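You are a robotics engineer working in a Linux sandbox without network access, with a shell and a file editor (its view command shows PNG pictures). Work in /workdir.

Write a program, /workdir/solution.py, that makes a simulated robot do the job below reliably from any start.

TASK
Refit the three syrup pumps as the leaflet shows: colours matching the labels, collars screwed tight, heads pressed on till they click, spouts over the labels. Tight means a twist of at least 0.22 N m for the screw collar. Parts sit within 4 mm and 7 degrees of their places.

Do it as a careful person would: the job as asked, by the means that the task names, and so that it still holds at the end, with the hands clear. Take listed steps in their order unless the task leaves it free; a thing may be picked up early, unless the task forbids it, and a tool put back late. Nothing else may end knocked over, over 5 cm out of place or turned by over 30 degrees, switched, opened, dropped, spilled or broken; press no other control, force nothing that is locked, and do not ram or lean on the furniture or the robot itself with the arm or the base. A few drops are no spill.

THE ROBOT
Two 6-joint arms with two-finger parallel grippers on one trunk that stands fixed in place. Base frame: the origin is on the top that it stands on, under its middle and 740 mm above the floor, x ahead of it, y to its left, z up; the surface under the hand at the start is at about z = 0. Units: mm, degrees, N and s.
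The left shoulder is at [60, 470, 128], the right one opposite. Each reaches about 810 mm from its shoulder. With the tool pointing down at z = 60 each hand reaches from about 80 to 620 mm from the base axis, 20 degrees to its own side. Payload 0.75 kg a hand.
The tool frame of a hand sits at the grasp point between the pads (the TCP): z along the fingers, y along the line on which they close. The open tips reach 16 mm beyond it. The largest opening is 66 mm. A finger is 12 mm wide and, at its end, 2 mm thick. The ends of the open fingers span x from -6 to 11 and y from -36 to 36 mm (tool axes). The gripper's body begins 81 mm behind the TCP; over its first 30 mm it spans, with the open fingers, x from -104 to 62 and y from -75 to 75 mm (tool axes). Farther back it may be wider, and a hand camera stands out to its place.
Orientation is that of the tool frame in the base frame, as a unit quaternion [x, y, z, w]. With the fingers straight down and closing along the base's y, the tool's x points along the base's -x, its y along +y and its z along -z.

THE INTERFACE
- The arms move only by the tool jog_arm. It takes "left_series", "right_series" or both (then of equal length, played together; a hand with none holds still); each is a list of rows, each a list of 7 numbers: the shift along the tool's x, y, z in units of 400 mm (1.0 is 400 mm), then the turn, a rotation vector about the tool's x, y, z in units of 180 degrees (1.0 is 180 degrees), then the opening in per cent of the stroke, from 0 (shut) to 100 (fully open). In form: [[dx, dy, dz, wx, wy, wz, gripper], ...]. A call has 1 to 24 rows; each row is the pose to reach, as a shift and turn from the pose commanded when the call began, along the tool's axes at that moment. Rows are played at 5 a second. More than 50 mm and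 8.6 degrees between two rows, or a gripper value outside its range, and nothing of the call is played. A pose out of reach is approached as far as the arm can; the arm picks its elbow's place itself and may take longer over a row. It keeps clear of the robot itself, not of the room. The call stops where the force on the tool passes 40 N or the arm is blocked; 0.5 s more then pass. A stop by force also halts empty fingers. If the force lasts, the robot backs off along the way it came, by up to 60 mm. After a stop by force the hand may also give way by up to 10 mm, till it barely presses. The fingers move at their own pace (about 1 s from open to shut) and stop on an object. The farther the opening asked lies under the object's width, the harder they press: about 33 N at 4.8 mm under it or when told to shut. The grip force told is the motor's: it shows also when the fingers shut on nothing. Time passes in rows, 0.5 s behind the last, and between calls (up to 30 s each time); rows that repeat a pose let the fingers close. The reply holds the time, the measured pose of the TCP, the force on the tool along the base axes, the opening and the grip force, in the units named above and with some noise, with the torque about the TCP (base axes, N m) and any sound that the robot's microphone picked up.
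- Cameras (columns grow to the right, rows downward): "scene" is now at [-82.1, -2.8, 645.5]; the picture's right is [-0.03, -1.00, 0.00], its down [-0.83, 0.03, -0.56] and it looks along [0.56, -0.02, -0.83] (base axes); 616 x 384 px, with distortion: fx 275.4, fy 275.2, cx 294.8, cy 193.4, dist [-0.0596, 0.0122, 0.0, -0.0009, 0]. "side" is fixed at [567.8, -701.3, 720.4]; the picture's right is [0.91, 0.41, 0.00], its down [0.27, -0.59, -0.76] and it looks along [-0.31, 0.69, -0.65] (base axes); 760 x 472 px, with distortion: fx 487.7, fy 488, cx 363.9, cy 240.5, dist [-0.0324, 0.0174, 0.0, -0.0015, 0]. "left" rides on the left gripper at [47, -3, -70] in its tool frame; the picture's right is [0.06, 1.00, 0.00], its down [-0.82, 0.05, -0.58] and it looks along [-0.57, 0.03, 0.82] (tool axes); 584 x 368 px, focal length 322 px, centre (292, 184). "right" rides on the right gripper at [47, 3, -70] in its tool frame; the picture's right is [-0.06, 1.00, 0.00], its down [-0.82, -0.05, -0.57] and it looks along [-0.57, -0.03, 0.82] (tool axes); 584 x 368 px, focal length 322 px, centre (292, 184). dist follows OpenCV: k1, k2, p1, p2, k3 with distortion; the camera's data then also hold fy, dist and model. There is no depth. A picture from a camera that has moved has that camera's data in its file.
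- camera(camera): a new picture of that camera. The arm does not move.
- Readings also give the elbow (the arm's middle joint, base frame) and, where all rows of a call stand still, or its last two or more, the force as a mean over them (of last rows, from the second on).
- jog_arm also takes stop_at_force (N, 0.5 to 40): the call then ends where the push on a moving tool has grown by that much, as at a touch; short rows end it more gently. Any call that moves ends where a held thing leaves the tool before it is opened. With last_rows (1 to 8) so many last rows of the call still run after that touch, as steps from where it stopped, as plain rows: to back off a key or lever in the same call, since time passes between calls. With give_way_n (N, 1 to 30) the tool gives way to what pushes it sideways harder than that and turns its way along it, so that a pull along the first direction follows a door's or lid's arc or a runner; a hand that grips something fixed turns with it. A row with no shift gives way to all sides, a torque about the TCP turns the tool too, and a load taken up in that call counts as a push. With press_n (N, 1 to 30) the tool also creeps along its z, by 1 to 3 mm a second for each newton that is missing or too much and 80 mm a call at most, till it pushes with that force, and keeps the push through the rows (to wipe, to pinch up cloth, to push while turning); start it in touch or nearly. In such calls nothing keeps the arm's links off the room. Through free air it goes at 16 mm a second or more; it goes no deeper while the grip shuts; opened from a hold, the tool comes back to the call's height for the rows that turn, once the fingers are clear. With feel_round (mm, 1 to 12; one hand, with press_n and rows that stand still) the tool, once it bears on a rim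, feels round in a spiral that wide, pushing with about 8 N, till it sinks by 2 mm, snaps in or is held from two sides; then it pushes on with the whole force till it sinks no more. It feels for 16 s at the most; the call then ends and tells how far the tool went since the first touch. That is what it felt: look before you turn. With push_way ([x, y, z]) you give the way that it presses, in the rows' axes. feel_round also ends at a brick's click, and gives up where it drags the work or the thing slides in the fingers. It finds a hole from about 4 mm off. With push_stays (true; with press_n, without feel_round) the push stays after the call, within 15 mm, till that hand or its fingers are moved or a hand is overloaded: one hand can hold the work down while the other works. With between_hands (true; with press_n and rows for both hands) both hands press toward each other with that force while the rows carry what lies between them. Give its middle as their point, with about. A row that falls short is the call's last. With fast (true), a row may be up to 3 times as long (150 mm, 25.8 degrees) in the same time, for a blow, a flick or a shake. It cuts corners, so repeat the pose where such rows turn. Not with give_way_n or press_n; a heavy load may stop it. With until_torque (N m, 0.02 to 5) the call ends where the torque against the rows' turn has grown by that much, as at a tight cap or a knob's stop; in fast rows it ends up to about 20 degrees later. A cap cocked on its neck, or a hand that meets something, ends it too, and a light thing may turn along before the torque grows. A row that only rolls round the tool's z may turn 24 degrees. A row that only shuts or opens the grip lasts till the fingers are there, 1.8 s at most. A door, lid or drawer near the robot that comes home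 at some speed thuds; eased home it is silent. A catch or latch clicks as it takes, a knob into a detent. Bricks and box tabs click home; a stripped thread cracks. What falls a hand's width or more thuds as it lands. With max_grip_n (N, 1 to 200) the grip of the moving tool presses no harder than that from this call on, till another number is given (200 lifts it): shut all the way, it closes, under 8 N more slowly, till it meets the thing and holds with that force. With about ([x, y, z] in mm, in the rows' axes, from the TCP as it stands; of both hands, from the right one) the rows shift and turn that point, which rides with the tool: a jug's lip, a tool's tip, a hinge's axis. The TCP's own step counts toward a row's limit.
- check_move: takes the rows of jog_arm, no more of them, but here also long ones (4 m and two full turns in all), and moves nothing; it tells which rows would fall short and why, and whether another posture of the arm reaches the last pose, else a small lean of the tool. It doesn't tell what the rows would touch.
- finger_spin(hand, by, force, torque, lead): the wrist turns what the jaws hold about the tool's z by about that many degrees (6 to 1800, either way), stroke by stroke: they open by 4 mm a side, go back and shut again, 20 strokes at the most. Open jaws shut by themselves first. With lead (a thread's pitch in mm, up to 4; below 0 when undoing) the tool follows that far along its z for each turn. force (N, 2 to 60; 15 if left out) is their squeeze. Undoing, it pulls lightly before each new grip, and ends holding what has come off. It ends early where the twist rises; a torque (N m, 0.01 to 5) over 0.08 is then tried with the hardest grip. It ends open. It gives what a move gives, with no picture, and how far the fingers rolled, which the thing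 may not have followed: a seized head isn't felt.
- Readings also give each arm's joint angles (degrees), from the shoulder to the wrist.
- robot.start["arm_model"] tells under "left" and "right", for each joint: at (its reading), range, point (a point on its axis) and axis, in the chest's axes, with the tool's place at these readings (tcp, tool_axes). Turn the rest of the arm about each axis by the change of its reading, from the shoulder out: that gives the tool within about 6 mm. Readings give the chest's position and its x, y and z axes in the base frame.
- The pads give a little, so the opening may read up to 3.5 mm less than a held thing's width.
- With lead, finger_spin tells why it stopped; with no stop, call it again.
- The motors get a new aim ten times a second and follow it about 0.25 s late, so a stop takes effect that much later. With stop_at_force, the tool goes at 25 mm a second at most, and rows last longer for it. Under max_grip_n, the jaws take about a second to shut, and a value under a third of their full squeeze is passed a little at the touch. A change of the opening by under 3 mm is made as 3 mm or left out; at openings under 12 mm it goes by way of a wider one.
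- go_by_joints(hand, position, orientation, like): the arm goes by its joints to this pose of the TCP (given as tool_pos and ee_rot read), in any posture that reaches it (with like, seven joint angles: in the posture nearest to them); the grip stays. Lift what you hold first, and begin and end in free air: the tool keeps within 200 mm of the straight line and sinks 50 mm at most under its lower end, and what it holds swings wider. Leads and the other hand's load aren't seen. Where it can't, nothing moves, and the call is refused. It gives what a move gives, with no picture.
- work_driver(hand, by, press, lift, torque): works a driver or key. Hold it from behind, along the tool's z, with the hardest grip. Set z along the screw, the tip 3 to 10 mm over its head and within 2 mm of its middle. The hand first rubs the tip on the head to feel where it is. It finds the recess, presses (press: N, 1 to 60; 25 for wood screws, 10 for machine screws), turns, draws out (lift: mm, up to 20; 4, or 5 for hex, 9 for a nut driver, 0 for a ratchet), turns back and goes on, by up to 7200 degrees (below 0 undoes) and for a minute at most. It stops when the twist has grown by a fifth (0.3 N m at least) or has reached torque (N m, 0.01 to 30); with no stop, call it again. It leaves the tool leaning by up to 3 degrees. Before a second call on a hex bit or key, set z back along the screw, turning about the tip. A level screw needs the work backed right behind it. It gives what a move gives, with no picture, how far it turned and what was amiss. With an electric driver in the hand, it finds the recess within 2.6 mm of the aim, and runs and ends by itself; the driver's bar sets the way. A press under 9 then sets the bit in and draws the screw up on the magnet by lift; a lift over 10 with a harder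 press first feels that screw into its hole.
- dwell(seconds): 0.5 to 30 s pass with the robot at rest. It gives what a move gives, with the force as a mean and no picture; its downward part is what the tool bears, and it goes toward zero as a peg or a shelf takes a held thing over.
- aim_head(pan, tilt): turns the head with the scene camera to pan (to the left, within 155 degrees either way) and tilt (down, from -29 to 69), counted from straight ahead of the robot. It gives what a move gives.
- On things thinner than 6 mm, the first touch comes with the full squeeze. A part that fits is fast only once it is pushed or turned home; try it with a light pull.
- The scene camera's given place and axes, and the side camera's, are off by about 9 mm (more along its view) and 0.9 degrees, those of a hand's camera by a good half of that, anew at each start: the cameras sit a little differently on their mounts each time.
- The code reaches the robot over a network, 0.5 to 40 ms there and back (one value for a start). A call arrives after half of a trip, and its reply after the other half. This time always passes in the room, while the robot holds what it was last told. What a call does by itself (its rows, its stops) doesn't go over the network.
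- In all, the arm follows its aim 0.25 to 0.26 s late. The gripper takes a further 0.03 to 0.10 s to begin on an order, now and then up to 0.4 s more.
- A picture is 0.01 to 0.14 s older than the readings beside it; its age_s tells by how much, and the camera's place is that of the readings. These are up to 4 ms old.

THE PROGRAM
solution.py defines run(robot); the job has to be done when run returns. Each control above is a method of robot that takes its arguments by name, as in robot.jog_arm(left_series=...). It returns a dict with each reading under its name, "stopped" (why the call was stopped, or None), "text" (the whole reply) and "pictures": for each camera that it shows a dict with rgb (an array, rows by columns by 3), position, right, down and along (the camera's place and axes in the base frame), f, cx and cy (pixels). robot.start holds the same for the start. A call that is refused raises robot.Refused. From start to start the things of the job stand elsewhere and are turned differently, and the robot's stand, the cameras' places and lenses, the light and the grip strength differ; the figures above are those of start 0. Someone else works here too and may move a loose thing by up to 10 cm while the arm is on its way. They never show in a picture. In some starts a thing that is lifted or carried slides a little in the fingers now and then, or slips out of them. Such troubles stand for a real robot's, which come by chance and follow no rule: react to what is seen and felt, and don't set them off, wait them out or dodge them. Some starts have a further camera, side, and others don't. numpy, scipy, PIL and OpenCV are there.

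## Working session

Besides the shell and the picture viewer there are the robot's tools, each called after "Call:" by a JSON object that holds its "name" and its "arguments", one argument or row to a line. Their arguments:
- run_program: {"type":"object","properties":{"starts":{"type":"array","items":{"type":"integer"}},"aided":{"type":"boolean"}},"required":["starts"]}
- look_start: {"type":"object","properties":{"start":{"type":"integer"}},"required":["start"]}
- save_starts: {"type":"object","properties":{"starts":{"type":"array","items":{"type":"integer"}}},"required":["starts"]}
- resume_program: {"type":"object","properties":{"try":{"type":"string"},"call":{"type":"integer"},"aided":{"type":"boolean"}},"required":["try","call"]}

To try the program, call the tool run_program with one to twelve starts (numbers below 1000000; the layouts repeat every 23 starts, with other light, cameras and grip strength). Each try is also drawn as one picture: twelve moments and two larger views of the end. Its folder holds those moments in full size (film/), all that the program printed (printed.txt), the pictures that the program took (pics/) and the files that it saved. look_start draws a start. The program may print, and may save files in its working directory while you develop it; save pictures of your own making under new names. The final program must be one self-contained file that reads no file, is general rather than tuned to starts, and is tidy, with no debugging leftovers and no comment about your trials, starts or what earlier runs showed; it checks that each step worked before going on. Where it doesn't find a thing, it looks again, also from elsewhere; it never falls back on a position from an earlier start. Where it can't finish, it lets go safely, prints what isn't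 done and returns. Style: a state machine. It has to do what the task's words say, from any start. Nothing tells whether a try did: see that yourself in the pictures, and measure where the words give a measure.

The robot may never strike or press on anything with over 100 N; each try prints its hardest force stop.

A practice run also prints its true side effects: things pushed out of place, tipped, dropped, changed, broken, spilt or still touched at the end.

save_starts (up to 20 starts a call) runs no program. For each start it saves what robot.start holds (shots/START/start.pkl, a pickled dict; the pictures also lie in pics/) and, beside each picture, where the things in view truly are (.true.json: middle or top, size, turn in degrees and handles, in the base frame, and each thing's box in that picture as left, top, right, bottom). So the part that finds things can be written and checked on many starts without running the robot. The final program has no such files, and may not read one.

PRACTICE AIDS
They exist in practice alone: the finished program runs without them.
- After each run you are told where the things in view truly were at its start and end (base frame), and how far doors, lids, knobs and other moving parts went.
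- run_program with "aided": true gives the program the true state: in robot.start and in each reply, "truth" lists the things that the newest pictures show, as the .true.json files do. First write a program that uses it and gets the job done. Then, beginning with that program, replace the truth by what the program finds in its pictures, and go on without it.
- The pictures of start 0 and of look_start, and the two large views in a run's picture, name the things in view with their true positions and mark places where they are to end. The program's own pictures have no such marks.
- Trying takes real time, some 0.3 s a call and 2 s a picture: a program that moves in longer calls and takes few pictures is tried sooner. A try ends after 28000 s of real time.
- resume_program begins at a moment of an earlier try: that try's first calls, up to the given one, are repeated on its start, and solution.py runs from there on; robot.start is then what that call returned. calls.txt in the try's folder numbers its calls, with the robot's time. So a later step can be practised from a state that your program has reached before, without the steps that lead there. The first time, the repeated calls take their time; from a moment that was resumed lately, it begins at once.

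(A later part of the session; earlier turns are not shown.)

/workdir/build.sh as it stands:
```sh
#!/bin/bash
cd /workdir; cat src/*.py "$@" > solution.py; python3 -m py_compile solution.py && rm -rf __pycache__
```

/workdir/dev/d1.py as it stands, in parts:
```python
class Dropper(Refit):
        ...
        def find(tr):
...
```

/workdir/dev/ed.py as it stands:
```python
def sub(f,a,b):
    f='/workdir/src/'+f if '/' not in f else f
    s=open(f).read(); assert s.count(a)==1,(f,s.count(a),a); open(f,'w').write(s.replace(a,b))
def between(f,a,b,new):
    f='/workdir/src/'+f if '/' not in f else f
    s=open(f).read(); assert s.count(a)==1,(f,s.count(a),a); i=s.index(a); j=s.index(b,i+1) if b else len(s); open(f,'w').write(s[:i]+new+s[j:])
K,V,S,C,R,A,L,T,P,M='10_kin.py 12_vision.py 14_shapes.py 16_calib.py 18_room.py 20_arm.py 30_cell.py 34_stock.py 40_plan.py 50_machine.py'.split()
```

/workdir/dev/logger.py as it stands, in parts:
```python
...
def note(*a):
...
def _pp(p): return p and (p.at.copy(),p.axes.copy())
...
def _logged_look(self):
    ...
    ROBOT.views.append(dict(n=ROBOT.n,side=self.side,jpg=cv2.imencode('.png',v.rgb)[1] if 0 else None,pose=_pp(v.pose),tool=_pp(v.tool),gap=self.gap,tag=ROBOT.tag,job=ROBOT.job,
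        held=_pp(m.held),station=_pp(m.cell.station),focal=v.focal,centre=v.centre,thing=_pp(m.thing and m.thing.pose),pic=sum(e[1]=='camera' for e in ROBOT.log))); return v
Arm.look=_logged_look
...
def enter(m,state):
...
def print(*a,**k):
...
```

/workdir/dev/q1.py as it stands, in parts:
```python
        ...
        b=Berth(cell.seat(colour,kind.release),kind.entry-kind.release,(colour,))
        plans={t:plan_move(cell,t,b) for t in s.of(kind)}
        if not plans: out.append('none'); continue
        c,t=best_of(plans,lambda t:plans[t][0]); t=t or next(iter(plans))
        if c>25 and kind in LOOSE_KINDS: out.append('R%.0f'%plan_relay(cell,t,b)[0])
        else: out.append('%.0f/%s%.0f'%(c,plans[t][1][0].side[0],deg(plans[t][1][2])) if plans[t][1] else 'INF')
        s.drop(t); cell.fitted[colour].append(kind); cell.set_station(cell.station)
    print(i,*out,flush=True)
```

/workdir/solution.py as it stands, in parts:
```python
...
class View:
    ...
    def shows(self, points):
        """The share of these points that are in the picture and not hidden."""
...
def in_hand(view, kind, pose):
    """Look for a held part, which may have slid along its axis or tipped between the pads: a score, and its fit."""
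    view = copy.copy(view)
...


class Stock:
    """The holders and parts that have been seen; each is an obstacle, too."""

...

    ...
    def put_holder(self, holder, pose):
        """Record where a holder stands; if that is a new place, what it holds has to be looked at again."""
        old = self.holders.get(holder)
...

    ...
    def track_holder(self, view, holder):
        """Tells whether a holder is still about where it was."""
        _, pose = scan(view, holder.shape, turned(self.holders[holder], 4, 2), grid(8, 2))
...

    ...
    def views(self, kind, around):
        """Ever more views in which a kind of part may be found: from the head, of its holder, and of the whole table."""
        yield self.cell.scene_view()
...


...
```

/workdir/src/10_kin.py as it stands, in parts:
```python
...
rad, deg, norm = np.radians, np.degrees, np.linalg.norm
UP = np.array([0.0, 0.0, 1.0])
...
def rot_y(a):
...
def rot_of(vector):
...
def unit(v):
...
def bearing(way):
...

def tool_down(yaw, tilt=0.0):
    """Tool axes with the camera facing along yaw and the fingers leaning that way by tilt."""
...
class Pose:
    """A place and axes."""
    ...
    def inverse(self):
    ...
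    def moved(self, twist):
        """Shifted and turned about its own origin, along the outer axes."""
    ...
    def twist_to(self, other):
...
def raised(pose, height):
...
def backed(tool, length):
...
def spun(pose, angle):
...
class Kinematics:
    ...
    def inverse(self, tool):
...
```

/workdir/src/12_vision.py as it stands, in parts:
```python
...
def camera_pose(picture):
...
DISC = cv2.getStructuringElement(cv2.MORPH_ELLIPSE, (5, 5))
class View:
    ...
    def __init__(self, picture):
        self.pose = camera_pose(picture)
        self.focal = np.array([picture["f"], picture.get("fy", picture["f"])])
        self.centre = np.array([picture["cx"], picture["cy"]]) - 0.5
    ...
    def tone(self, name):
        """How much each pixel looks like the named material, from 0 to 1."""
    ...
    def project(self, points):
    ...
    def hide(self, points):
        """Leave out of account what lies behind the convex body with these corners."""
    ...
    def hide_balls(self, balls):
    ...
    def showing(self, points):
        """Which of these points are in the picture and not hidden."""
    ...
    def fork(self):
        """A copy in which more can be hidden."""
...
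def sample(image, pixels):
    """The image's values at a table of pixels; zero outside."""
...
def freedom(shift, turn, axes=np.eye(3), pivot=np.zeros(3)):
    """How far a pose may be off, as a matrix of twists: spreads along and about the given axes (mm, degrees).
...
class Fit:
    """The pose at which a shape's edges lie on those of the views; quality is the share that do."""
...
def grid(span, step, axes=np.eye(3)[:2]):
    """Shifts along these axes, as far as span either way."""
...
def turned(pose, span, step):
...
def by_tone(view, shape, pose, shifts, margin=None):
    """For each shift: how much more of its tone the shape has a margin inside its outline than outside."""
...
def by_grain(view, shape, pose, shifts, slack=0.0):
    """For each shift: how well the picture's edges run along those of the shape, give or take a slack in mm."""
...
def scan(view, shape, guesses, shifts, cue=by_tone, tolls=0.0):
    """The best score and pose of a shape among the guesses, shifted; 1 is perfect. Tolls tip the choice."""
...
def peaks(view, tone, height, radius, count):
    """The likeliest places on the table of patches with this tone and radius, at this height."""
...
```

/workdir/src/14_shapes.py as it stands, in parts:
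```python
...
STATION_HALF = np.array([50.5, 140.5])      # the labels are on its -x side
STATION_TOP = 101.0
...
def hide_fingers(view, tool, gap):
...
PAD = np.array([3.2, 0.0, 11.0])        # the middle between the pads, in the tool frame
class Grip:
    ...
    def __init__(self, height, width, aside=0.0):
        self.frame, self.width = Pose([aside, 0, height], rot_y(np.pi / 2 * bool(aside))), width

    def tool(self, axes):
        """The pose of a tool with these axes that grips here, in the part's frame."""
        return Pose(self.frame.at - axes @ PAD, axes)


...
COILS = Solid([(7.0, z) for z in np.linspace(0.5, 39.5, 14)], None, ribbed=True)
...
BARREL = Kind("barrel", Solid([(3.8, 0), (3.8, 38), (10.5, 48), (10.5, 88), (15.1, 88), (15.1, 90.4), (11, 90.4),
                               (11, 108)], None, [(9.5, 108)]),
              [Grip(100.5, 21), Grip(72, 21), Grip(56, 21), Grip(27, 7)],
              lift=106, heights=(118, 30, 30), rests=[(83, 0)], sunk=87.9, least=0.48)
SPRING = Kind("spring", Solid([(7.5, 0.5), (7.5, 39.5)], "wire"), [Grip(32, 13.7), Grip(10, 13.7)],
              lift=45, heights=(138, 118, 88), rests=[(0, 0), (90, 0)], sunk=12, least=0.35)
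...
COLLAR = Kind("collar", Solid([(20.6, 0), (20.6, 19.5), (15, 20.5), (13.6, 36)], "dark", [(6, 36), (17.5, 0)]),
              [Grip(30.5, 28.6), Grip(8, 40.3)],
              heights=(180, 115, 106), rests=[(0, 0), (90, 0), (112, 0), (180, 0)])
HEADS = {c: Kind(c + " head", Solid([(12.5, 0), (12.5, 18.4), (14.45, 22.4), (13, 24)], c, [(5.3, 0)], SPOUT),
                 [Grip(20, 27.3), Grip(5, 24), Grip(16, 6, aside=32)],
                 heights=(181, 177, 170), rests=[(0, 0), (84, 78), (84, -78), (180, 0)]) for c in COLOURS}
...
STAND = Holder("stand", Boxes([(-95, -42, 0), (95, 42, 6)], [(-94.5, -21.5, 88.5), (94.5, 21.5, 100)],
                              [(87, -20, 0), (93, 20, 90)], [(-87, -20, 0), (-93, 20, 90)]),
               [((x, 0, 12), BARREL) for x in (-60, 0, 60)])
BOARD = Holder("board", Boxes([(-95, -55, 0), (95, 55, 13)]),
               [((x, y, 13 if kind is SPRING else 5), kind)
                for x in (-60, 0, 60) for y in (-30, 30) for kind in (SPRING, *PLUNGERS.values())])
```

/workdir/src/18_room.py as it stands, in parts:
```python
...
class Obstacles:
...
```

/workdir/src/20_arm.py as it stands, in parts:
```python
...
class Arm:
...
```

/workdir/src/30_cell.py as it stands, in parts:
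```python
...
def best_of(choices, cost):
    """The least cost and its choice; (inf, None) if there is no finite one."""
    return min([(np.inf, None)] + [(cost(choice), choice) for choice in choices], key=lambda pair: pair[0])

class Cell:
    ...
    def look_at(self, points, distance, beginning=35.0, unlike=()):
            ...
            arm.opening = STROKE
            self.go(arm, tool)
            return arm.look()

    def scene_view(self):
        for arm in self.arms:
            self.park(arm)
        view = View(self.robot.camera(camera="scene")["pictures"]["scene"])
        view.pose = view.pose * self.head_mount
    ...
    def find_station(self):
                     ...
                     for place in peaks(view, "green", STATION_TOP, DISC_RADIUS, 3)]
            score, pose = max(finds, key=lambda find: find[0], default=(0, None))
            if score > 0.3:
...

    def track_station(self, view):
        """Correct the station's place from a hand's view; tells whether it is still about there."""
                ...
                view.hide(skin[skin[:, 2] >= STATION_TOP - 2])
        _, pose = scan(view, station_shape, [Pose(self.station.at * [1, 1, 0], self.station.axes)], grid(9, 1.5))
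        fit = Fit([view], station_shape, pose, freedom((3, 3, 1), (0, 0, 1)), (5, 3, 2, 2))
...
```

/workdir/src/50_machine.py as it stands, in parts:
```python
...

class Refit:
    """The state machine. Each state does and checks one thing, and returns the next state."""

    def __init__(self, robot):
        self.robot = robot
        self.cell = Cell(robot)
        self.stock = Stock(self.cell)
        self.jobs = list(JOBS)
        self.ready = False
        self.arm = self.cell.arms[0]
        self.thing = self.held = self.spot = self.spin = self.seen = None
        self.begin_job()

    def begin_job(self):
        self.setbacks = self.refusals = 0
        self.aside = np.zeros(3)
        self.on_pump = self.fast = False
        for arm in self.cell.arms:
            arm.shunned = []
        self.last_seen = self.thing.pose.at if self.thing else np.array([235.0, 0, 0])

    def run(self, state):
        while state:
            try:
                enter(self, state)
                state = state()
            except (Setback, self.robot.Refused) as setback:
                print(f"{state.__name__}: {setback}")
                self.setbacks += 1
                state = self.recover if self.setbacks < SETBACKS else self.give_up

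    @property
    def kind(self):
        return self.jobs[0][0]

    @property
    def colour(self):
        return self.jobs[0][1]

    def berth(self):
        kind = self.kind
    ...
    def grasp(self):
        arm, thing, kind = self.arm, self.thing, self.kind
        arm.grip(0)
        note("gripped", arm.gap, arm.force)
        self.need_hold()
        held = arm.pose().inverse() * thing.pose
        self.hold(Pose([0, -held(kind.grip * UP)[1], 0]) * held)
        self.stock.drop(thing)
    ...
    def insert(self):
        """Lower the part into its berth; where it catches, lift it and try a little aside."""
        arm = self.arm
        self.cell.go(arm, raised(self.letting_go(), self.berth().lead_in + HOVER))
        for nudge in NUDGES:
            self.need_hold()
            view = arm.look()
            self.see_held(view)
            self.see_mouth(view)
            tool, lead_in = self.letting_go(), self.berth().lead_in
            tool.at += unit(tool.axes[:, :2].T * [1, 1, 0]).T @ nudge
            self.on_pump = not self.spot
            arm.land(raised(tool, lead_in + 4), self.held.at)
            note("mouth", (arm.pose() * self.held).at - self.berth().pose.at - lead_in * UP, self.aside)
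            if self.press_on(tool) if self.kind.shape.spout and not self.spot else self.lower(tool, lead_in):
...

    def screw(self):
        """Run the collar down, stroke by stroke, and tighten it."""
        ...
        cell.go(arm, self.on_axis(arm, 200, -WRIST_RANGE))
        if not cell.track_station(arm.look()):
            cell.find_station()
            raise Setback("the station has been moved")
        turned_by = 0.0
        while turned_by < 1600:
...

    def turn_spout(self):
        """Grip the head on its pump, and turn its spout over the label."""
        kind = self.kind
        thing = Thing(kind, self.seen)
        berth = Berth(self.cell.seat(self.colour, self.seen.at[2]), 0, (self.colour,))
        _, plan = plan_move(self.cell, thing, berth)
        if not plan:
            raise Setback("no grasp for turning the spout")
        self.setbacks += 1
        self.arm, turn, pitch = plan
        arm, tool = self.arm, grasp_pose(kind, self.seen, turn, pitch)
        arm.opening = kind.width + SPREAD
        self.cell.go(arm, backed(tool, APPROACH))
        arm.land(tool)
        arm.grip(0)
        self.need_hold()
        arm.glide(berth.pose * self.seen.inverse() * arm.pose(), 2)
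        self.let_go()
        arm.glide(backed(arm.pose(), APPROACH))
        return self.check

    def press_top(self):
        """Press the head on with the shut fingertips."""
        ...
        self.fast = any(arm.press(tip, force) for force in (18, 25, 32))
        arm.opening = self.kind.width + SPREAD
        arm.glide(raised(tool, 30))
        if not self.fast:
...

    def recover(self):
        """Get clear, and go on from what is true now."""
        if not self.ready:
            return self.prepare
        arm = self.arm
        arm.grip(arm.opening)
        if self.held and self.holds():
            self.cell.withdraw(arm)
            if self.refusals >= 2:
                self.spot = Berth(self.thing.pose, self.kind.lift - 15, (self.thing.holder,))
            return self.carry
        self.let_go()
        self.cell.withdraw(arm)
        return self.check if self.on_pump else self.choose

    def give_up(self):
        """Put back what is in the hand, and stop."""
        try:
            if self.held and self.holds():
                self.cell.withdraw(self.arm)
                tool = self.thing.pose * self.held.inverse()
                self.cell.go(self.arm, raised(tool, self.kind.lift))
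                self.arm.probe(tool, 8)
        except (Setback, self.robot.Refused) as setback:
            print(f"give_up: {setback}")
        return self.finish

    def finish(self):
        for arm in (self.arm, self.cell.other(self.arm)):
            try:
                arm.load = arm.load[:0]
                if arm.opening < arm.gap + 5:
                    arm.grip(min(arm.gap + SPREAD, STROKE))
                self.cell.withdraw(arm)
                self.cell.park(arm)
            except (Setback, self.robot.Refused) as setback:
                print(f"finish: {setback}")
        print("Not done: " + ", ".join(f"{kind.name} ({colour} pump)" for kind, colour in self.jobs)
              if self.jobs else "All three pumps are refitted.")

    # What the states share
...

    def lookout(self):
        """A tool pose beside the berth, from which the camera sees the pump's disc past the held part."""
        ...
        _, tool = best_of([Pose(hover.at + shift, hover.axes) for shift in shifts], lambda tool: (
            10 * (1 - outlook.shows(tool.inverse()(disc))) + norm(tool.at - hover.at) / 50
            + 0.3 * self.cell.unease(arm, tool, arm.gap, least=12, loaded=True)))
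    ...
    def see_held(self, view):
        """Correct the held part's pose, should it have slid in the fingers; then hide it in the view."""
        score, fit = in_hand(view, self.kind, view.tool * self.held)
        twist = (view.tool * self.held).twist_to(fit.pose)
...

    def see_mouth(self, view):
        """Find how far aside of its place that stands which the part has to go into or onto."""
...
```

```bash
cd /workdir && cat > src/34_stock.py <<'EOF'


# ---------------------------------------------------------------- finding the parts

LOOSE_KINDS = (COLLAR, *HEADS.values())
NEAR = 430.0        # from farther off, a camera doesn't make out a small part
TILE = 80.0
NO_SHIFT = np.zeros((1, 3))


class Thing:
    """A part that has been seen: standing in a holder, standing loose, or astray in any pose."""

    def __init__(self, kind, pose, holder=None, astray=False):
        self.kind, self.pose, self.holder, self.astray = kind, pose, holder, astray
        self.shape = kind.stored if holder else kind.shape
        self.lift = kind.lift if holder else 35.0

    def middle(self):
        return self.pose(self.shape.middle)

    def fit(self, views, guess, reaches=(4, 3, 2)):
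        spread = (freedom(2, 4, pivot=guess.axes @ self.shape.middle) if self.astray
                  else freedom((2.5, 2.5, self.kind.depth_spread), (0, 0, 4.5)))
        return Fit(views, self.shape, guess, spread, reaches)

    def sighted(self, view):
        """Look for it from near by: its pose, or None if it isn't about where it was."""
        guesses = turned(self.pose, 30, 7.5) if self.shape.spout and not self.astray else [self.pose]
        shifts = grid(7.5, 1.5, view.pose.axes.T[:2]) if self.astray else grid(15, 1.5)
        if self.holder:
            score, pose = scan(view, self.shape, guesses, shifts)
        else:
            score, pose = scan([view], self.kind, guesses, shifts, likeness)
        fit = self.fit([view], pose)
        note("sighted", score, fit.quality, self.pose.twist_to(fit.pose) * [1, 1, 1, 57.3, 57.3, 57.3])
        return fit.pose if score > 0.3 and fit.quality > 0.35 else None


def likeness(views, kind, pose, shifts, slack=1.2):
    """For each shift: how like a part the views are, by its edges and by its tone."""
    shape, slack = (COILS, max(slack, 1.0)) if kind is SPRING else (kind.shape, slack)
    scores = [by_grain(view, shape, pose, shifts, slack) for view in views]
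    return np.mean(scores + [by_tone(view, kind.shape, pose, shifts, 1.6) for view in views if kind.shape.tone], 0)


def fitted_astray(views, kind, guess):
    """A part that is fitted to the views in all directions, and its likeness."""
    thing = Thing(kind, guess, astray=True)
    thing.pose = thing.fit(views, guess).pose
    return likeness(views, kind, thing.pose, NO_SHIFT, 0.3)[0], thing


def located(views, kind, place):
    """The likeliest pose of a part that has come to rest about a place, perhaps leaning: a likeness, and the thing."""
    middle, finds = Pose(kind.shape.middle), []
    shifts = np.vstack([grid(25 if kind.shape.spout else 15, 2.5) + height * UP for height in (0, 6.5, 13)])
    tilts = np.vstack([np.zeros(3), np.eye(3), -np.eye(3)]) * min(1, 50 / kind.shape.height)
    for rest in kind.rests:
        _, pose = scan(views, kind, [Pose(place) * pose for pose in rest], shifts, likeness)
        for step in (12, 8, 5, 3):
            guesses = [(pose * middle).moved(np.r_[0, 0, 0, tilt]) * middle.inverse() for tilt in rad(step) * tilts]
            _, pose = scan(views, kind, guesses, grid(2, 1, np.eye(3)) * step / 8, likeness)
        finds.append(fitted_astray(views, kind, pose))
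    note("located", kind.name, [(round(score, 2), int(deg(np.arccos(thing.pose.axes[2, 2])))) for score, thing in finds])
    return max(finds, key=first)


def in_hand(view, kind, grip, pose):
    """Look for a held part, which may have slid along its axis or tipped between the pads: a score, and its fit."""
    view = view.fork()
    view.clear[:] = 1
    gripped = pose * grip.frame
    side, up = view.tool.axes[:, 1], gripped.axes[:, 2]
    across = unit(np.cross(side, up))
    axes = np.array([across, np.cross(up, across), up])
    pivot, tilts = Pose(gripped.at), np.arange(-15, 15.1, 1.5)
    guesses = [pivot * Pose(axes=rot_of(side * rad(tilt))) * pivot.inverse() * pose for tilt in tilts]
    shifts = np.array(list(itertools.product(np.arange(-3, 3.1, 0.5), (-0.5, 0, 0.5), np.arange(-14, 14.1, 0.7))))
    tolls = (0.015 * shifts[:, 0] ** 2 + 0.008 * np.hypot(2, tilts[:, None])
             + 0.02 / kind.depth_spread ** 0.5 * np.log1p(shifts[:, 2] ** 2))
    score, found = scan(view, kind.shape, guesses, shifts @ axes, kind.cue, tolls)
    spread = freedom((0.5, 0.3, kind.depth_spread), (0.5, 1.5, 3), axes.T, gripped.at - pose.at)
    return score, Fit([view], kind.shape, found, spread, (3, 2, 2))


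class Stock:
    """The holders and parts that have been seen; each is an obstacle, too."""

    def __init__(self, cell):
        self.cell = cell
        self.holders = {}
        self.things = []
        self.mirages = []       # places where a part seemed to be, and wasn't
        self.fallen = {}        # for each kind that has been lost, where

    def of(self, kind):
        return [thing for thing in self.things if thing.kind is kind]

    def add(self, thing):
        for old in [old for old in self.things if old is thing or norm(old.middle() - thing.middle()) < 15]:
            self.drop(old)
        self.things.append(thing)
        self.cell.obstacles.put(thing, *blocks_of(thing.kind, thing.pose))

    def drop(self, thing):
        if thing in self.things:
            self.things.remove(thing)
            self.cell.obstacles.put(thing)

    def doubts(self, place):
        return sum(norm((place - mirage)[:2]) < 25 for mirage in self.mirages)

    def put_holder(self, holder, pose):
        """Record where a holder stands; if that is a new place, what it holds has to be looked at again."""
        old = self.holders.get(holder)
        if old and (norm(old.at - pose.at) > 10 or abs(old.axes[:, 0] @ pose.axes[:, 1]) > 0.1):
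            self.empty(holder)
        self.holders[holder] = pose
        low, high = holder.shape.low, holder.shape.high
        self.cell.obstacles.put(holder, *[block(pose * Pose((a + b) / 2), (b - a)[:2] / 2, -100, (b - a)[2] / 2)
                                          for a, b in zip(low, high)])

    def empty(self, holder):
        for thing in [thing for thing in self.things if thing.holder is holder]:
            self.drop(thing)

    def track_holder(self, view, holder):
        """Tells whether a holder is still about where it was."""
        _, pose = scan(view, holder.shape, turned(self.holders[holder], 4, 2), grid(8, 2))
        fit = Fit([view], holder.shape, pose, freedom((3, 3, 1), (0, 0, 2)), (5, 3, 2))
        note("holder", holder.name, fit.count, fit.quality, fit.pose.at - self.holders[holder].at)
        return fit.quality > 0.25

    def take_in(self, view):
        """Record the holders and the standing parts that a view shows."""
        view = self.cell.past_pumps(view)
        self.cell.hide_station(view)
        self.take_in_holders(view)
        for holder, pose in self.holders.items():
            if norm(pose.at - view.pose.at) < NEAR:
                self.take_in_slots(view, holder, pose)
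        for thing in self.things:
            if thing.holder:
                hide_thing(view, thing)
        for kind in LOOSE_KINDS:
            if kind not in self.fallen:
                self.take_in_loose(view, kind)

    def take_in_holders(self, view):
        finds = {holder: [scan(view, holder.shape, turned(Pose(place), 90, 6), grid(45, 5))
                          for place in peaks(view, "blue", holder.top * 0.6, 60, 3)] + [(0.0, None)]
                 for holder in (STAND, BOARD)}
        pairs = [pair for pair in itertools.product(*finds.values())
                 if not (pair[0][1] and pair[1][1]) or norm(pair[0][1].at - pair[1][1].at) > 95]
        for holder, (score, pose) in zip(finds, max(pairs, key=lambda pair: sum(max(find[0], 0.4) for find in pair))):
            if score > 0.4:
                fit = Fit([view], holder.shape, pose, freedom((5, 5, 1), (0, 0, 4)), (6, 4, 3, 2))
                note("see", holder.name, score, fit.quality, fit.pose.at, deg(bearing(fit.pose.axes[:, 0])))
                if fit.quality > 0.4 and norm(fit.pose.at - self.holders.get(holder, fit.pose).at) < 130:
                    self.put_holder(holder, fit.pose)

    def take_in_slots(self, view, holder, pose):
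        best = {}
        for place, kind in holder.slots:
            thing = Thing(kind, Pose(pose.at * [1, 1, 0], pose.axes) * Pose(place), holder)
            score, thing.pose = scan(view, thing.shape, [thing.pose], grid(4, 1))
            if score > 0.4:
                best[place[:2]] = max(best.get(place[:2], (0, None)), (score + (kind is not SPRING), thing), key=first)
        note("slots", [(thing.kind.name, round(float(score % 1), 2)) for score, thing in best.values()])
        for _, thing in best.values():
            self.add(thing)

    def take_in_loose(self, view, kind):
        finds = []
        for place in peaks(view, kind.shape.tone, kind.shape.height / 2, kind.shape.radii.max(), 6):
            thing = Thing(kind, Pose(place))
            guesses = turned(thing.pose, 180, 15) if kind.shape.spout else [thing.pose]
            score, pose = scan(view, kind.shape, guesses, grid(12, max(1.5, norm(place - view.pose.at) / 300)))
            if score > 0.45 and not self.doubts(pose.at):
                fit = thing.fit([view], pose)
                note("see", kind.name, score, fit.quality, fit.pose.at, deg(bearing(fit.pose.axes[:, 0])))
                if fit.quality > 0.35:
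                    finds.append((score, Thing(kind, fit.pose)))
        for _, thing in sorted(finds, key=first)[-3 if kind is COLLAR else -1:]:
            for old in self.of(kind) if kind is not COLLAR else ():
                self.drop(old)
            self.add(thing)

    def past_things(self, view):
        """A copy of a view in which all that is known is hidden, except for the station and the holders."""
        view = self.cell.past_pumps(view)
        for thing in self.things:
            hide_thing(view, thing)
        return view

    def ground(self, places):
        """The height of the surface at these places on which a part may lie: the table, or the top of something."""
        return STATION_TOP * (self.cell.obstacles.distances(places * [1, 1, 0] + (STATION_TOP - 6) * UP).min(0) < 0)

    def hints(self, view, kind):
        """The places at which a view seems to show a part of a kind in whatever pose, the likeliest first."""
        view, finds = self.past_things(view), []
        toned = cv2.dilate(view.tone(kind.shape.tone) * view.clear, DISC, iterations=3) if kind.shape.tone else view.clear
        for level in (STATION_TOP, 0.0):
            for tile in table_places(TILE) + level * UP:
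                shifts = grid(TILE / 2, 2.5)
                points = tile + shifts + 10 * UP
                shifts = shifts[view.showing(points) & (sample(toned, view.project(points)[:, None])[:, 0] > 0.5)
                                & (norm(points - view.pose.at, axis=1) < NEAR)]
                shifts = shifts[self.ground(tile + shifts) == level] if len(shifts) else shifts
                if len(shifts) > 7:
                    guesses = [Pose(tile) * pose for rest in kind.rests for pose in rest]
                    score, pose = scan([view], kind, guesses, shifts, likeness)
                    if score > 0.2:
                        score, thing = fitted_astray([view], kind, pose)
                        finds.append((score - 0.15 * self.doubts(thing.middle()), thing.middle() * [1, 1, 0] + level * UP))
            self.cell.hide_station(view)
        note("hints", kind.name, [(round(score, 2), place.round()) for score, place in sorted(finds, key=first)[:-4:-1]])
        return [place for score, place in sorted(finds, key=first, reverse=True) if score > kind.least - 0.06]

    def inspect(self, kind, place):
        """Look closely at a place from several sides; tells whether a part of this kind is there, and records it."""
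        views, score, thing = [], 0.0, None
        while len(views) < 3:
            view = self.cell.look_at(place + grid(10, 10) + 12 * UP, 150, 15, views)
            if not view:
                break
            views.append(self.past_things(view))
            score, thing = located(views, kind, place)
            place = np.r_[thing.middle()[:2], place[2]]
            if score < kind.least - 0.1:
                break
        note("inspected", place, score)
        if score > kind.least:
            self.add(thing)
        else:
            self.mirages.append(place)
        return score > kind.least

    def views(self, kind, around):
        """Ever more views in which a kind of part may be found: from the head, of its holder, and of the whole table."""
        cell, views = self.cell, []
        yield cell.scene_view()
        for distance, (holder, pose) in itertools.product((230, 280), list(self.holders.items())):
            if kind in holder.kinds:
                view = cell.look_at(pose(np.array([(x, y, holder.top + 10) for (x, y, _), _ in holder.slots])), distance, 35, views)
                if view:
                    views.append(view)
                    yield view
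        unseen = table_places(30)
        unseen = unseen[np.argsort(norm(unseen - around * [1, 1, 0], axis=1))]
        unseen[:, 2] = self.ground(unseen) + 16
        unseen = unseen[cell.obstacles.distances(unseen).min(0) > 0]
        while len(unseen):
            view = cell.look_at(unseen[norm(unseen - unseen[0], axis=1) < 50], 260, 10)
            unseen = unseen[1:]
            if view:
                yield view
                seen = norm(unseen - view.pose.at, axis=1) < NEAR - 50
                for shift in grid(15, 30):
                    seen &= view.showing(unseen + shift)
                unseen = unseen[~(seen & cell.obstacles.in_sight(view.pose.at, unseen, 10))]


def hide_thing(view, thing):
    view.hide(thing.pose(1.15 * (thing.shape.skin - thing.shape.middle) + thing.shape.middle))


def table_places(step):
    return np.array([[x, y, 0.0] for x in np.arange(-60, 580, step) for y in np.arange(-560, 561, step)])
EOF
cat > src/40_plan.py <<'EOF'


# ---------------------------------------------------------------- choosing a grasp

APPROACH = 45.0     # how far behind a grasp the hand stops to look
HOVER = 14.0        # how far over its entry a part is brought through free air
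TURNS = rad(np.arange(-180, 180, 10))
SPOUT_TURNS = [turn for turn in TURNS if abs(np.sin(turn)) < 0.66]
MEETINGS = [Pose([x, 0, z], rot_y(rad(lean))) for x, z in ((240, 320), (200, 400), (280, 400), (190, 470))
            for lean in (-45, -20, 0)]


class Berth:
    """Where a part is let go, how far above that it first meets something, and the obstacles that it may touch there."""

    def __init__(self, pose, lead_in, spared=()):
        self.pose, self.lead_in, self.spared = pose, lead_in, spared


class Grasp:
    """An arm, one of a part's grips, the fingers' opening before it, and the tool's pose in the part's frame."""

    def __init__(self, arm, grip, turn, pitch, spread=SPREAD):
        self.arm, self.grip, self.opening = arm, grip, grip.width + spread
        axes = grip.frame.axes @ tool_down(turn, pitch)
        self.tool = Pose(grip.frame.at - axes @ PAD, axes)


def summed(costs):
    """The sum of costs that are worked out one by one, up to the first infinite one."""
    total = 0.0
    for cost in costs:
        total += cost
        if total == np.inf:
            break
    return total


def cheapest(priced, extra, patience=60):
    """Of (cost, choice) pairs, the one that is best with an extra cost; patience limits the feasible ones tried."""
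    best = (np.inf, None)
    for cost, choice in sorted(priced, key=first):
        if cost >= best[0] or not patience:
            break
        cost += extra(choice)
        patience -= cost < np.inf
        best = min(best, (cost, choice), key=first)
    return best


def pick_cost(cell, grasp, thing):
    tool = thing.pose * grasp.tool
    spared = (thing,) if grasp.grip is thing.kind.grip else ()
    return summed(cell.unease(grasp.arm, pose, grasp.opening, allowed, -1.0 * thing.astray) for pose, allowed in (
        (tool, spared), (backed(tool, 15), spared), (backed(tool, APPROACH), (thing,)), (raised(tool, thing.lift), (thing,))))


def place_cost(cell, grasp, berth, tool):
    return summed(cell.unease(grasp.arm, pose, grasp.opening, berth.spared)
                  for pose in (raised(tool, berth.lead_in + HOVER + 5), tool, backed(tool, APPROACH)))


def placings(cell, kind, berth):
    """The grasps in which a part can be put into a berth, as (cost, grasp)."""
    priced = []
    for arm, pitch in itertools.product(cell.arms, rad(np.arange(0, 45, 5))):
        grasps = [Grasp(arm, kind.grip, turn, pitch) for turn in (SPOUT_TURNS if kind.shape.spout else TURNS)]
        costs = np.array([place_cost(cell, grasp, berth, berth.pose * grasp.tool) for grasp in grasps])
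        costs = (costs if kind.shape.spout else np.full_like(costs, costs.min())) + (pitch / rad(18)) ** 2
        priced += [(cost, grasp) for cost, grasp in zip(costs, grasps) if cost < np.inf]
    return priced


def plan_move(cell, thing, placings):
    """The easiest grasp in which a thing can be both picked up and placed: its cost, and the grasp."""
    return cheapest(placings, lambda grasp: pick_cost(cell, grasp, thing), 120)


def free_spots(cell, around, spared=()):
    """Places on the table with room for a part and the fingers round it, the handiest first."""
    places = np.array([[x, y, 20.0] for x in range(80, 420, 30) for y in range(-240, 241, 30)])
    places = places[(cell.obstacles.distances(places, ("table", *spared)).min(0) > 58) & (cell.leaflet.distances(places)[0] > 40)]
    return sorted(places * [1, 1, 0], key=lambda place: abs(place[1] - around[1] / 2) + 0.3 * abs(place[0] - 200))


def plan_relay(cell, thing, berth, final):
    """A way to a berth in two moves, by a free spot on the table: the cost, the first grasp, and the spot."""
    plans = [(np.inf, None, None)]
    for place in free_spots(cell, (berth.pose.at + thing.pose.at) / 2, (thing,))[:12:2]:
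        spot = Berth(Pose(place, berth.pose.axes), 0, (thing,))
        onward, _ = plan_move(cell, Thing(thing.kind, spot.pose), final)
        if onward < min(plans, key=first)[0]:
            cost, grasp = plan_move(cell, thing, placings(cell, thing.kind, spot))
            plans.append((cost + onward, grasp, spot))
    return min(plans, key=first)


def hands_gap(giving, taking):
    """The least distance between the hands while one closes in on a part and the other then leaves it."""
    return min(ball_gap(hand_balls(holding.tool, holding.grip.width), hand_balls(backed(moving.tool, back), moving.opening))
               for holding, moving in ((giving, taking), (taking, giving)) for back in (0, 15, 35))


def plan_meeting(cell, giving, final):
    """How a part that is held in one grasp gets into the other hand: the cost, that hand's grasp, and the part's pose."""
    def crowding(taking):
        gap = hands_gap(giving, taking)
        angle = np.arccos(np.clip(giving.tool.axes[:, 2] @ taking.tool.axes[:, 2], -1, 1))
        return max(0, 12 - gap) ** 2 / 10 + ((angle - rad(95)) / rad(25)) ** 2 if gap > 2 else np.inf

    def poses(taking):
        """The part at each meeting place, with both tools leaning alike toward each other."""
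        ways = giving.tool.axes[:, 2], taking.tool.axes[:, 2]
        across, up = unit(ways[1] - ways[0]) * np.sign(giving.arm.kin.shoulder[1]), -unit(ways[0] + ways[1])
        axes = np.array([np.cross(across, up), across, up])
        return [meeting * Pose(-axes @ taking.grip.frame.at, axes) for meeting in MEETINGS]

    priced = [(cost + crowding(taking), taking) for cost, taking in final if taking.arm is not giving.arm]
    cost, choice = cheapest(
        [(cost, (taking, pose)) for cost, taking in sorted(priced, key=first)[:8] if cost < np.inf for pose in poses(taking)],
        lambda choice: summed(cell.unease(grasp.arm, backed(choice[1] * grasp.tool, back), grasp.opening, least=12) / 2
                              for back in (0, APPROACH) for grasp in (giving, choice[0])))
    return cost, *(choice or (None, None))


def plan_pickup(cell, thing, final):
    """The easiest grasp of a thing by one of its other grips, to hand it over from: the cost, and the grasp."""
    grasps = [Grasp(arm, grip, turn, pitch, 10.0) for arm in cell.arms for grip in thing.kind.other_grips
              for turn in TURNS for pitch in rad(np.arange(-180, 180, 15))]
    priced = [(pick_cost(cell, grasp, thing), grasp) for grasp in grasps if (thing.pose * grasp.tool).axes[2, 2] < -0.62]
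    return cheapest(priced, lambda grasp: plan_meeting(cell, grasp, final)[0], 12)


def plan(cell, things, berth):
    """Which thing to bring to a berth and how: the cost, the thing, its grasp, and a spot for a relay if there is one."""
    final = placings(cell, things[0].kind, berth)
    plans = [(*plan_move(cell, thing, final), None, thing) for thing in things]
    for thing in things:
        if min(plans, key=first)[0] > 30 and thing.pose.axes[2, 2] > 0.9 and thing.kind is not BARREL:
            cost, grasp, spot = plan_relay(cell, thing, berth, final)
            plans.append((cost + 8, grasp, spot, thing))
        if min(plans, key=first)[0] > 60 and thing.astray:
            cost, grasp = plan_pickup(cell, thing, final)
            plans.append((cost + 12, grasp, None, thing))
    return min(plans, key=first)
EOF
cat > dev/e4.py <<'EOF'
from ed import *
sub(S,'''        self.frame, self.width = Pose([aside, 0, height], rot_y(np.pi / 2 * bool(aside))), width

    def tool(self, axes):
        """The pose of a tool with these axes that grips here, in the part's frame."""
        return Pose(self.frame.at - axes @ PAD, axes)
''','''        self.frame, self.width = Pose([aside, 0, height], rot_y(np.pi / 2 * bool(aside))), width
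''')
sub(K,'''def tool_down(yaw''','''def first(pair):
    return pair[0]


def tool_down(yaw''')
sub(L,'key=lambda pair: pair[0])','key=first)')
sub(L,'key=lambda find: find[0], default','key=first, default')
between(L,'    def track_station(self, view):','        _, pose = scan(view, station_shape, [Pose(self.station.at * [1, 1, 0]','''    def past_pumps(self, view):
        """A copy of a view in which the robot and what stands on the station are hidden."""
        view = view.fork()
        view.hide_balls(np.vstack([MAST_BALLS, [0, 0, 30, 55]] + [np.r_[arm.kin.shoulder[:2], 40, 75] for arm in self.arms]))
        for arm in self.arms:
            if arm is not view.arm:
                view.hide_balls(np.vstack(arm.body(arm.joints, arm.gap)))
        for colour, kinds in self.fitted.items():
            for kind in kinds:
                skin = self.seat(colour, kind.seat)(kind.shape.skin)
                view.hide(skin[skin[:, 2] >= STATION_TOP - 2])
        return view

    def hide_station(self, view):
        view.hide(self.station(np.array(list(itertools.product(*zip(-STATION_HALF - 2, STATION_HALF + 2), (0, STATION_TOP))))))

    def track_station(self, view):
        """Correct the station's place from a hand's view; tells whether it is still about there."""
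        view = self.past_pumps(view)
''')
sub(V,'''        self.pose = camera_pose(picture)
''','''        self.pose, self.arm = camera_pose(picture), None
''')
sub(L,'''            self.go(arm, tool)
            return arm.look()
''','''            try:
                self.go(arm, tool)
                return arm.look()
            except Setback as setback:
                print(f"look_at: {setback}")
                self.withdraw(arm)
''')
EOF
cd dev && python3 e4.py && cd .. && cat > dev/e5.py <<'EOF'
from ed import *
between(M,'class Refit:','    def screw(self):','''class Refit:
    """The state machine. Each state does and checks one thing, and returns the next state."""

    def __init__(self, robot):
        self.robot = robot
        self.cell = Cell(robot)
        self.stock = Stock(self.cell)
        self.jobs = list(JOBS)
        self.ready = False
        self.arm = self.cell.arms[0]
        self.thing = self.grasp = self.taking = self.home = self.spot = self.spin = self.seen = None
        self.begin_job()

    def begin_job(self):
        self.setbacks = self.refusals = 0
        self.aside = np.zeros(3)
        self.on_pump = self.fast = False
        self.stock.mirages = []
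        for arm in self.cell.arms:
            arm.shunned = []

    def run(self, state):
        while state:
            try:
                enter(self, state)
                state = state()
            except (Setback, self.robot.Refused) as setback:
                print(f"{state.__name__}: {setback}")
                self.setbacks += 1
                state = self.recover if self.setbacks < SETBACKS else self.give_up

    @property
    def kind(self):
        return self.jobs[0][0]

    @property
    def colour(self):
        return self.jobs[0][1]

    def berth(self):
        kind = self.kind
        pose = Pose(self.aside) * self.cell.seat(self.colour, kind.release)
        return self.spot or Berth(pose, kind.entry - kind.release, (self.colour,))

    # States

    def prepare(self):
        self.cell.find_station()
        for arm in self.cell.arms:
            self.arm = arm
            self.cell.calibrate(arm)
        self.cell.anchor()
        self.ready = True
        return self.choose

    def choose(self):
        """Pick a part and a grasp for the next job."""
        if not self.jobs:
            return self.finish
        self.spot = None
        if not self.stock.of(self.kind):
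            return self.search
        cost, self.grasp, self.spot, self.thing = plan(self.cell, self.stock.of(self.kind), self.berth())
        if cost == np.inf:
            self.stock.drop(self.thing)
            raise Setback(f"no grasp for the {self.kind.name}")
        self.arm = self.grasp.arm
        note("plan", self.kind.name, self.colour, self.thing.pose.at, cost, self.arm.side, self.grasp.grip.frame.at,
             self.grasp.tool.axes[:, 2], self.spot and self.spot.pose.at)
        return self.approach

    def search(self):
        """Look until a part of the job's kind is found, whether it stands or has fallen."""
        stock, kind = self.stock, self.kind
        around = stock.fallen.get(kind, self.thing.pose.at if self.thing else self.cell.station.at)
        for view in stock.views(kind, around):
            stock.take_in(view)
            if stock.of(kind) or view.arm and any(stock.inspect(kind, place) for place in stock.hints(view, kind)[:2]):
                return self.choose
        self.setbacks += SETBACKS // 2
        raise Setback(f"no {kind.name} is to be seen")

    def approach(self):
        """Go near the part, see where exactly it is, and bring the open fingers round it."""
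        arm, thing, stock = self.arm, self.thing, self.stock
        arm.opening = self.grasp.opening
        self.cell.go(arm, backed(thing.pose * self.grasp.tool, APPROACH))
        view = arm.look()
        if thing.holder and not stock.track_holder(view, thing.holder):
            stock.empty(thing.holder)
            raise Setback(f"the {thing.holder.name} has been moved")
        pose = thing.sighted(view)
        if not pose:
            stock.drop(thing)
            stock.mirages.append(thing.middle())
            raise Setback(f"the {self.kind.name} isn't where it was")
        thing.pose = pose
        stock.add(thing)
        if pick_cost(self.cell, self.grasp, thing) == np.inf:
            raise Setback(f"the {self.kind.name} needs another grasp")
        self.close_in(self.grasp, thing, view)
        return self.pick

    def pick(self):
        """Grip the part and lift it clear."""
        arm, thing = self.arm, self.thing
        self.stock.drop(thing)
        self.take_hold(self.grasp, thing)
        self.home, self.refusals = Berth(thing.pose, thing.lift - 15, (thing.holder,)), 0
        arm.glide(raised(arm.pose(), thing.lift), 8)
        self.need_hold()
        return self.onward()

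    def present(self):
        """Hold the part out to the other hand."""
        arm = self.arm
        _, self.taking, pose = plan_meeting(self.cell, self.grasp, placings(self.cell, self.kind, self.berth()))
        if not pose:
            self.refusals += 2
            raise Setback(f"the {self.kind.name} can't be handed over in this grasp")
        note("meeting", pose.at, self.taking.tool.axes[:, 2], hands_gap(self.grasp, self.taking))
        self.cell.go(arm, pose * self.grasp.tool)
        self.need_hold()
        self.see_held(arm.look())
        if hands_gap(self.grasp, self.taking) < 1:
            raise Setback(f"the {self.kind.name} has slid in the fingers")
        return self.take_over

    def take_over(self):
        """Grip the part with the other hand, and let go with the first."""
        giver, taker = self.arm, self.taking.arm
        thing = Thing(self.kind, giver.pose() * giver.held, astray=True)
        taker.opening = self.taking.opening
        self.cell.go(taker, backed(thing.pose * self.taking.tool, APPROACH), alone=False)
        view = self.look(taker)
        thing.pose = thing.sighted(view) or thing.pose
        try:
            self.close_in(self.taking, thing, view)
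            self.take_hold(self.taking, thing)
            self.arm, self.grasp, self.home, self.refusals = taker, self.taking, None, 0
        finally:
            idle = self.cell.other(self.arm)
            idle.let_go()
            idle.glide(backed(idle.pose(), APPROACH), 6)
        return self.carry

    def carry(self):
        """Bring the part beside its berth, and see from there how the station stands."""
        arm, berth = self.arm, self.berth()
        _, self.spin = best_of([0.0] if self.kind.shape.spout else TURNS, lambda spin: place_cost(
            self.cell, self.grasp, berth, spun(berth.pose, spin) * self.grasp.tool))
        if self.spin is None:
            self.refusals += 2
            raise Setback(f"the {self.kind.name} can't be brought to its place in this grasp")
        if not self.spot:
            self.cell.go(arm, self.lookout())
            self.need_hold()
            view = arm.look()
            self.see_held(view)
            self.need_station(view)
            self.see_mouth(view)
        return self.insert

    def insert(self):
        """Lower the part into its berth; where it catches, lift it and try a little aside."""
        arm = self.arm
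        self.cell.go(arm, raised(self.letting_go(), self.berth().lead_in + HOVER))
        for nudge in NUDGES:
            self.need_hold()
            view = arm.look()
            self.see_held(view)
            self.see_mouth(view)
            tool, lead_in = self.letting_go(), self.berth().lead_in
            tool.at += unit(tool.axes[:, :2].T * [1, 1, 0]).T @ nudge
            arm.land(raised(tool, lead_in + 4), arm.held.at)
            note("mouth", (arm.pose() * arm.held).at - self.berth().pose.at - lead_in * UP, self.aside)
            if self.press_on(tool) if self.kind.shape.spout and not self.spot else self.lower(tool, lead_in):
                return self.release
            arm.glide(raised(tool, lead_in + HOVER), 6)
        self.refusals += 1
        raise Setback(f"the {self.kind.name} doesn't go in")

    def release(self):
        arm = self.arm
        self.on_pump = not self.spot
        if self.spot is self.home is not None:
            self.stock.add(self.thing)
        elif self.spot:
            self.stock.add(Thing(self.kind, spun(self.spot.pose, self.spin)))
        arm.let_go()
        arm.glide(backed(arm.pose(), APPROACH))
        return self.check if self.on_pump else self.choose

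    def check(self):
        """Look at the pump: is the part on it, and how does it sit?"""
        kind, arm = self.kind, self.arm
        top = self.cell.seat(self.colour, kind.seat)(kind.shape.skin[-8:])
        view = arm.look() if arm.outlook().showing(arm.pose().inverse()(top)).mean() > 0.7 else None
        self.seen = view and self.on_the_pump(view)
        if not self.seen:
            view = self.cell.look_at(top, 140)
            self.seen = view and self.on_the_pump(view)
        if not self.seen:
            self.stock.fallen.setdefault(kind, top[0])
            self.on_pump = self.fast = False
            raise Setback(f"the {kind.name} isn't on the {self.colour} pump")
        off = self.cell.seat(self.colour, kind.seat).twist_to(self.seen)
        note("sits", off * [1, 1, 1, 0, 0, 57.3])
        if kind is COLLAR and not self.fast:
            return self.screw
        if kind.shape.spout and abs(off[5]) > rad(4):
            return self.turn_spout
        if kind.shape.spout and not self.fast:
            return self.press_top
        self.cell.fitted[self.colour].append(kind)
        self.cell.set_station(self.cell.station)
        self.jobs.pop(0)
        self.begin_job()
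        return self.choose

''')
sub(M,'''        if not cell.track_station(arm.look()):
            cell.find_station()
            raise Setback("the station has been moved")
''','''        self.need_station(arm.look())
''')
sub(M,'''            arm.grip(0)
            note("stroke", turned_by, arm.gap, arm.pose()(PAD * UP) - cell.seat(self.colour, 0).at, arm.force)
            if arm.gap < 2 * COLLAR.shape.radii[0] - 5:
                raise Setback("the fingers don't hold the collar")
''','''            if not arm.close_on(COLLAR.other_grips[0].width):
                raise Setback("the fingers don't hold the collar")
            note("stroke", turned_by, arm.gap, arm.pose()(PAD * UP) - cell.seat(self.colour, 0).at, arm.force)
''')
between(M,'    def turn_spout(self):','    def press_top(self):','''    def turn_spout(self):
        """Grip the head on its pump, and turn its spout over the label."""
        thing = Thing(self.kind, self.seen)
        berth = Berth(self.cell.seat(self.colour, self.seen.at[2]), 0, (self.colour,))
        _, grasp = plan_move(self.cell, thing, placings(self.cell, self.kind, berth))
        if not grasp:
            raise Setback("no grasp for turning the spout")
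        self.setbacks += 1
        self.arm = arm = grasp.arm
        arm.opening = grasp.opening
        self.cell.go(arm, backed(thing.pose * grasp.tool, APPROACH))
        arm.land(thing.pose * grasp.tool)
        if not arm.close_on(grasp.grip.width):
            raise Setback("the fingers don't hold the head")
        arm.glide(berth.pose * self.seen.inverse() * arm.pose(), 2)
        arm.let_go()
        arm.glide(backed(arm.pose(), APPROACH))
        return self.check

''')
sub(M,'''        arm.opening = self.kind.width + SPREAD
        arm.glide(raised(tool, 30))''','''        arm.opening = self.kind.grip.width + SPREAD
        arm.glide(raised(tool, 30))''')
between(M,'    def recover(self):','    def lookout(self):','''    def recover(self):
        """Get clear, and go on from what is true now."""
        arm = self.arm
        arm.grip(arm.opening)
        if arm.held and arm.holds():
            self.cell.withdraw(arm)
            if self.refusals >= 2 and self.home:
                self.spot = self.home
            return self.onward()
        if arm.held:
            self.stock.fallen[self.kind], self.on_pump = arm.pose().at, True
        arm.let_go()
        self.cell.withdraw(arm)
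        return self.check if self.on_pump else self.choose if self.ready else self.prepare

    def give_up(self):
        """Set down what is in the hand, and stop."""
        arm = self.arm
        try:
            if arm.held and arm.holds():
                self.cell.withdraw(arm)
                home = self.home or Berth(Pose(free_spots(self.cell, arm.pose().at)[0], (arm.pose() * arm.held).axes), 0)
                self.cell.go(arm, raised(home.pose * self.grasp.tool, home.lead_in + HOVER))
                arm.probe(home.pose * self.grasp.tool, 8)
        except (Setback, self.robot.Refused) as setback:
            print(f"give_up: {setback}")
        return self.finish

    def finish(self):
        for arm in (self.arm, self.cell.other(self.arm)):
            try:
                arm.let_go()
                self.cell.withdraw(arm)
                self.cell.park(arm)
            except (Setback, self.robot.Refused) as setback:
                print(f"finish: {setback}")
        print("Not done: " + ", ".join(f"{kind.name} ({colour} pump)" for kind, colour in self.jobs)
              if self.jobs else "All three pumps are refitted.")

    # What the states share

    def onward(self):
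        """The state that goes on with a held part."""
        return self.carry if self.spot or self.grasp.grip is self.kind.grip else self.present

    def look(self, arm):
        """A hand's view, past the other hand's fingers."""
        view, other = arm.look(), self.cell.other(arm)
        hide_fingers(view, other.pose(), other.gap)
        return view

    def close_in(self, grasp, thing, view):
        """Look at a part once more from nearer by, and bring the open fingers round it."""
        arm = grasp.arm
        arm.glide(backed(thing.pose * grasp.tool, 15))
        nearer = self.look(arm)
        fit = thing.fit([nearer], thing.pose)
        note("second", fit.quality, thing.pose.twist_to(fit.pose) * [1, 1, 1, 57.3, 57.3, 57.3])
        if fit.quality < 0.25:
            raise Setback(f"the {self.kind.name} has moved")
        thing.pose = thing.fit([view, nearer], fit.pose, (3, 2)).pose
        arm.land(thing.pose * grasp.tool, tolerance=1.0 if thing.astray else 1.6)

    def take_hold(self, grasp, thing):
        """Shut the fingers on a part, which centres it between them."""
        arm = grasp.arm
        if not arm.close_on(grasp.grip.width):
            raise Setback(f"the fingers haven't caught the {self.kind.name}")
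        note("gripped", arm.gap, arm.force)
        held = arm.pose().inverse() * thing.pose
        self.hold(grasp, Pose([0, -held(grasp.grip.frame.at)[1], 0]) * held)

    def hold(self, grasp, pose):
        grasp.arm.hold(self.kind, pose)
        grasp.tool = pose.inverse()

    def need_hold(self):
        if not self.arm.holds():
            raise Setback(f"the {self.kind.name} isn't between the fingers")

    def need_station(self, view):
        if not self.cell.track_station(view):
            self.cell.find_station()
            raise Setback("the station has been moved")

    def letting_go(self):
        """The tool pose at which the held part is in its berth."""
        return spun(self.berth().pose, self.spin) * self.grasp.tool

''')
sub(M,'outlook.shows(tool.inverse()(disc)))','outlook.showing(tool.inverse()(disc)).mean())')
s=open('/workdir/src/'+M).read().replace('arm.pose() * self.held','arm.pose() * arm.held'); open('/workdir/src/'+M,'w').write(s)
between(M,'        score, fit = in_hand(view','    def see_mouth','''        arm = self.arm
        score, fit = in_hand(view, self.kind, self.grasp.grip, view.tool * arm.held)
        twist = (view.tool * arm.held).twist_to(fit.pose)
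        note("held", score, fit.quality, twist[:3] @ view.tool.axes, deg(twist[3:] @ view.tool.axes))
        if score > 0.3:
            self.hold(self.grasp, view.tool.inverse() * fit.pose)
        view.hide(view.tool(arm.load))

''')
sub('/workdir/dev/logger.py','held=_pp(m.held)','held=_pp(self.held)')
sub('/workdir/dev/q1.py',"""        plans={t:plan_move(cell,t,b) for t in s.of(kind)}
        if not plans: out.append('none'); continue
        c,t=best_of(plans,lambda t:plans[t][0]); t=t or next(iter(plans))
        if c>25 and kind in LOOSE_KINDS: out.append('R%.0f'%plan_relay(cell,t,b)[0])
        else: out.append('%.0f/%s%.0f'%(c,plans[t][1][0].side[0],deg(plans[t][1][2])) if plans[t][1] else 'INF')
""","""        if not s.of(kind): out.append('none'); continue
        c,g,spot,t=plan(cell,s.of(kind),b)
        out.append('%s%.0f/%s%.0f'%('R'*bool(spot),c,g.arm.side[0],deg(np.arccos(min(1,-g.tool.axes[2,2])))) if c<np.inf else 'INF')
""")
sub('/workdir/dev/q1.py',"print(i,*out,flush=True)","print(i,*out,'%.0fs'%time.process_time(),flush=True)")
EOF
cd dev && python3 e5.py && cd .. && ./build.sh && cd dev && (timeout 500 python3 q1.py 0 1 2 & timeout 500 python3 q1.py 20 21 22; wait)
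```

```text
0 2/l0 2/l5 5/l25 0/l0 0/l0 0/r10 0/l0 0/l5 6/r40 3/r25 1/r0 8/r20 10/r25 2/r5 1/r0 13s
20 2/l0 4/l10 7/l15 0/l0 0/l0 6/l15 0/l0 0/l0 4/l10 5/l30 1/r10 6/r10 23/r35 3/r15 7/r25 14s
1 2/l0 3/l10 8/l25 0/l0 0/l0 1/l20 0/l0 0/l5 5/l20 3/l30 0/r5 8/r25 13/r25 3/r5 1/r0 25s
21 2/l0 2/l0 2/l15 0/l0 0/l0 2/l5 3/l10 0/l5 7/l15 5/l25 3/r10 10/r25 R10/r5 6/l15 1/r0 27s
2 2/l0 2/l5 5/l25 0/l0 0/l0 1/l20 3/l10 0/l5 7/l20 3/r20 0/r5 12/r30 6/r25 1/r5 10/r10 36s
22 0/r0 0/r5 7/r20 0/r0 0/r0 3/r15 0/r0 0/r0 1/r20 2/l20 0/l0 0/l0 R28/l10 1/l5 8/l10 40s
```

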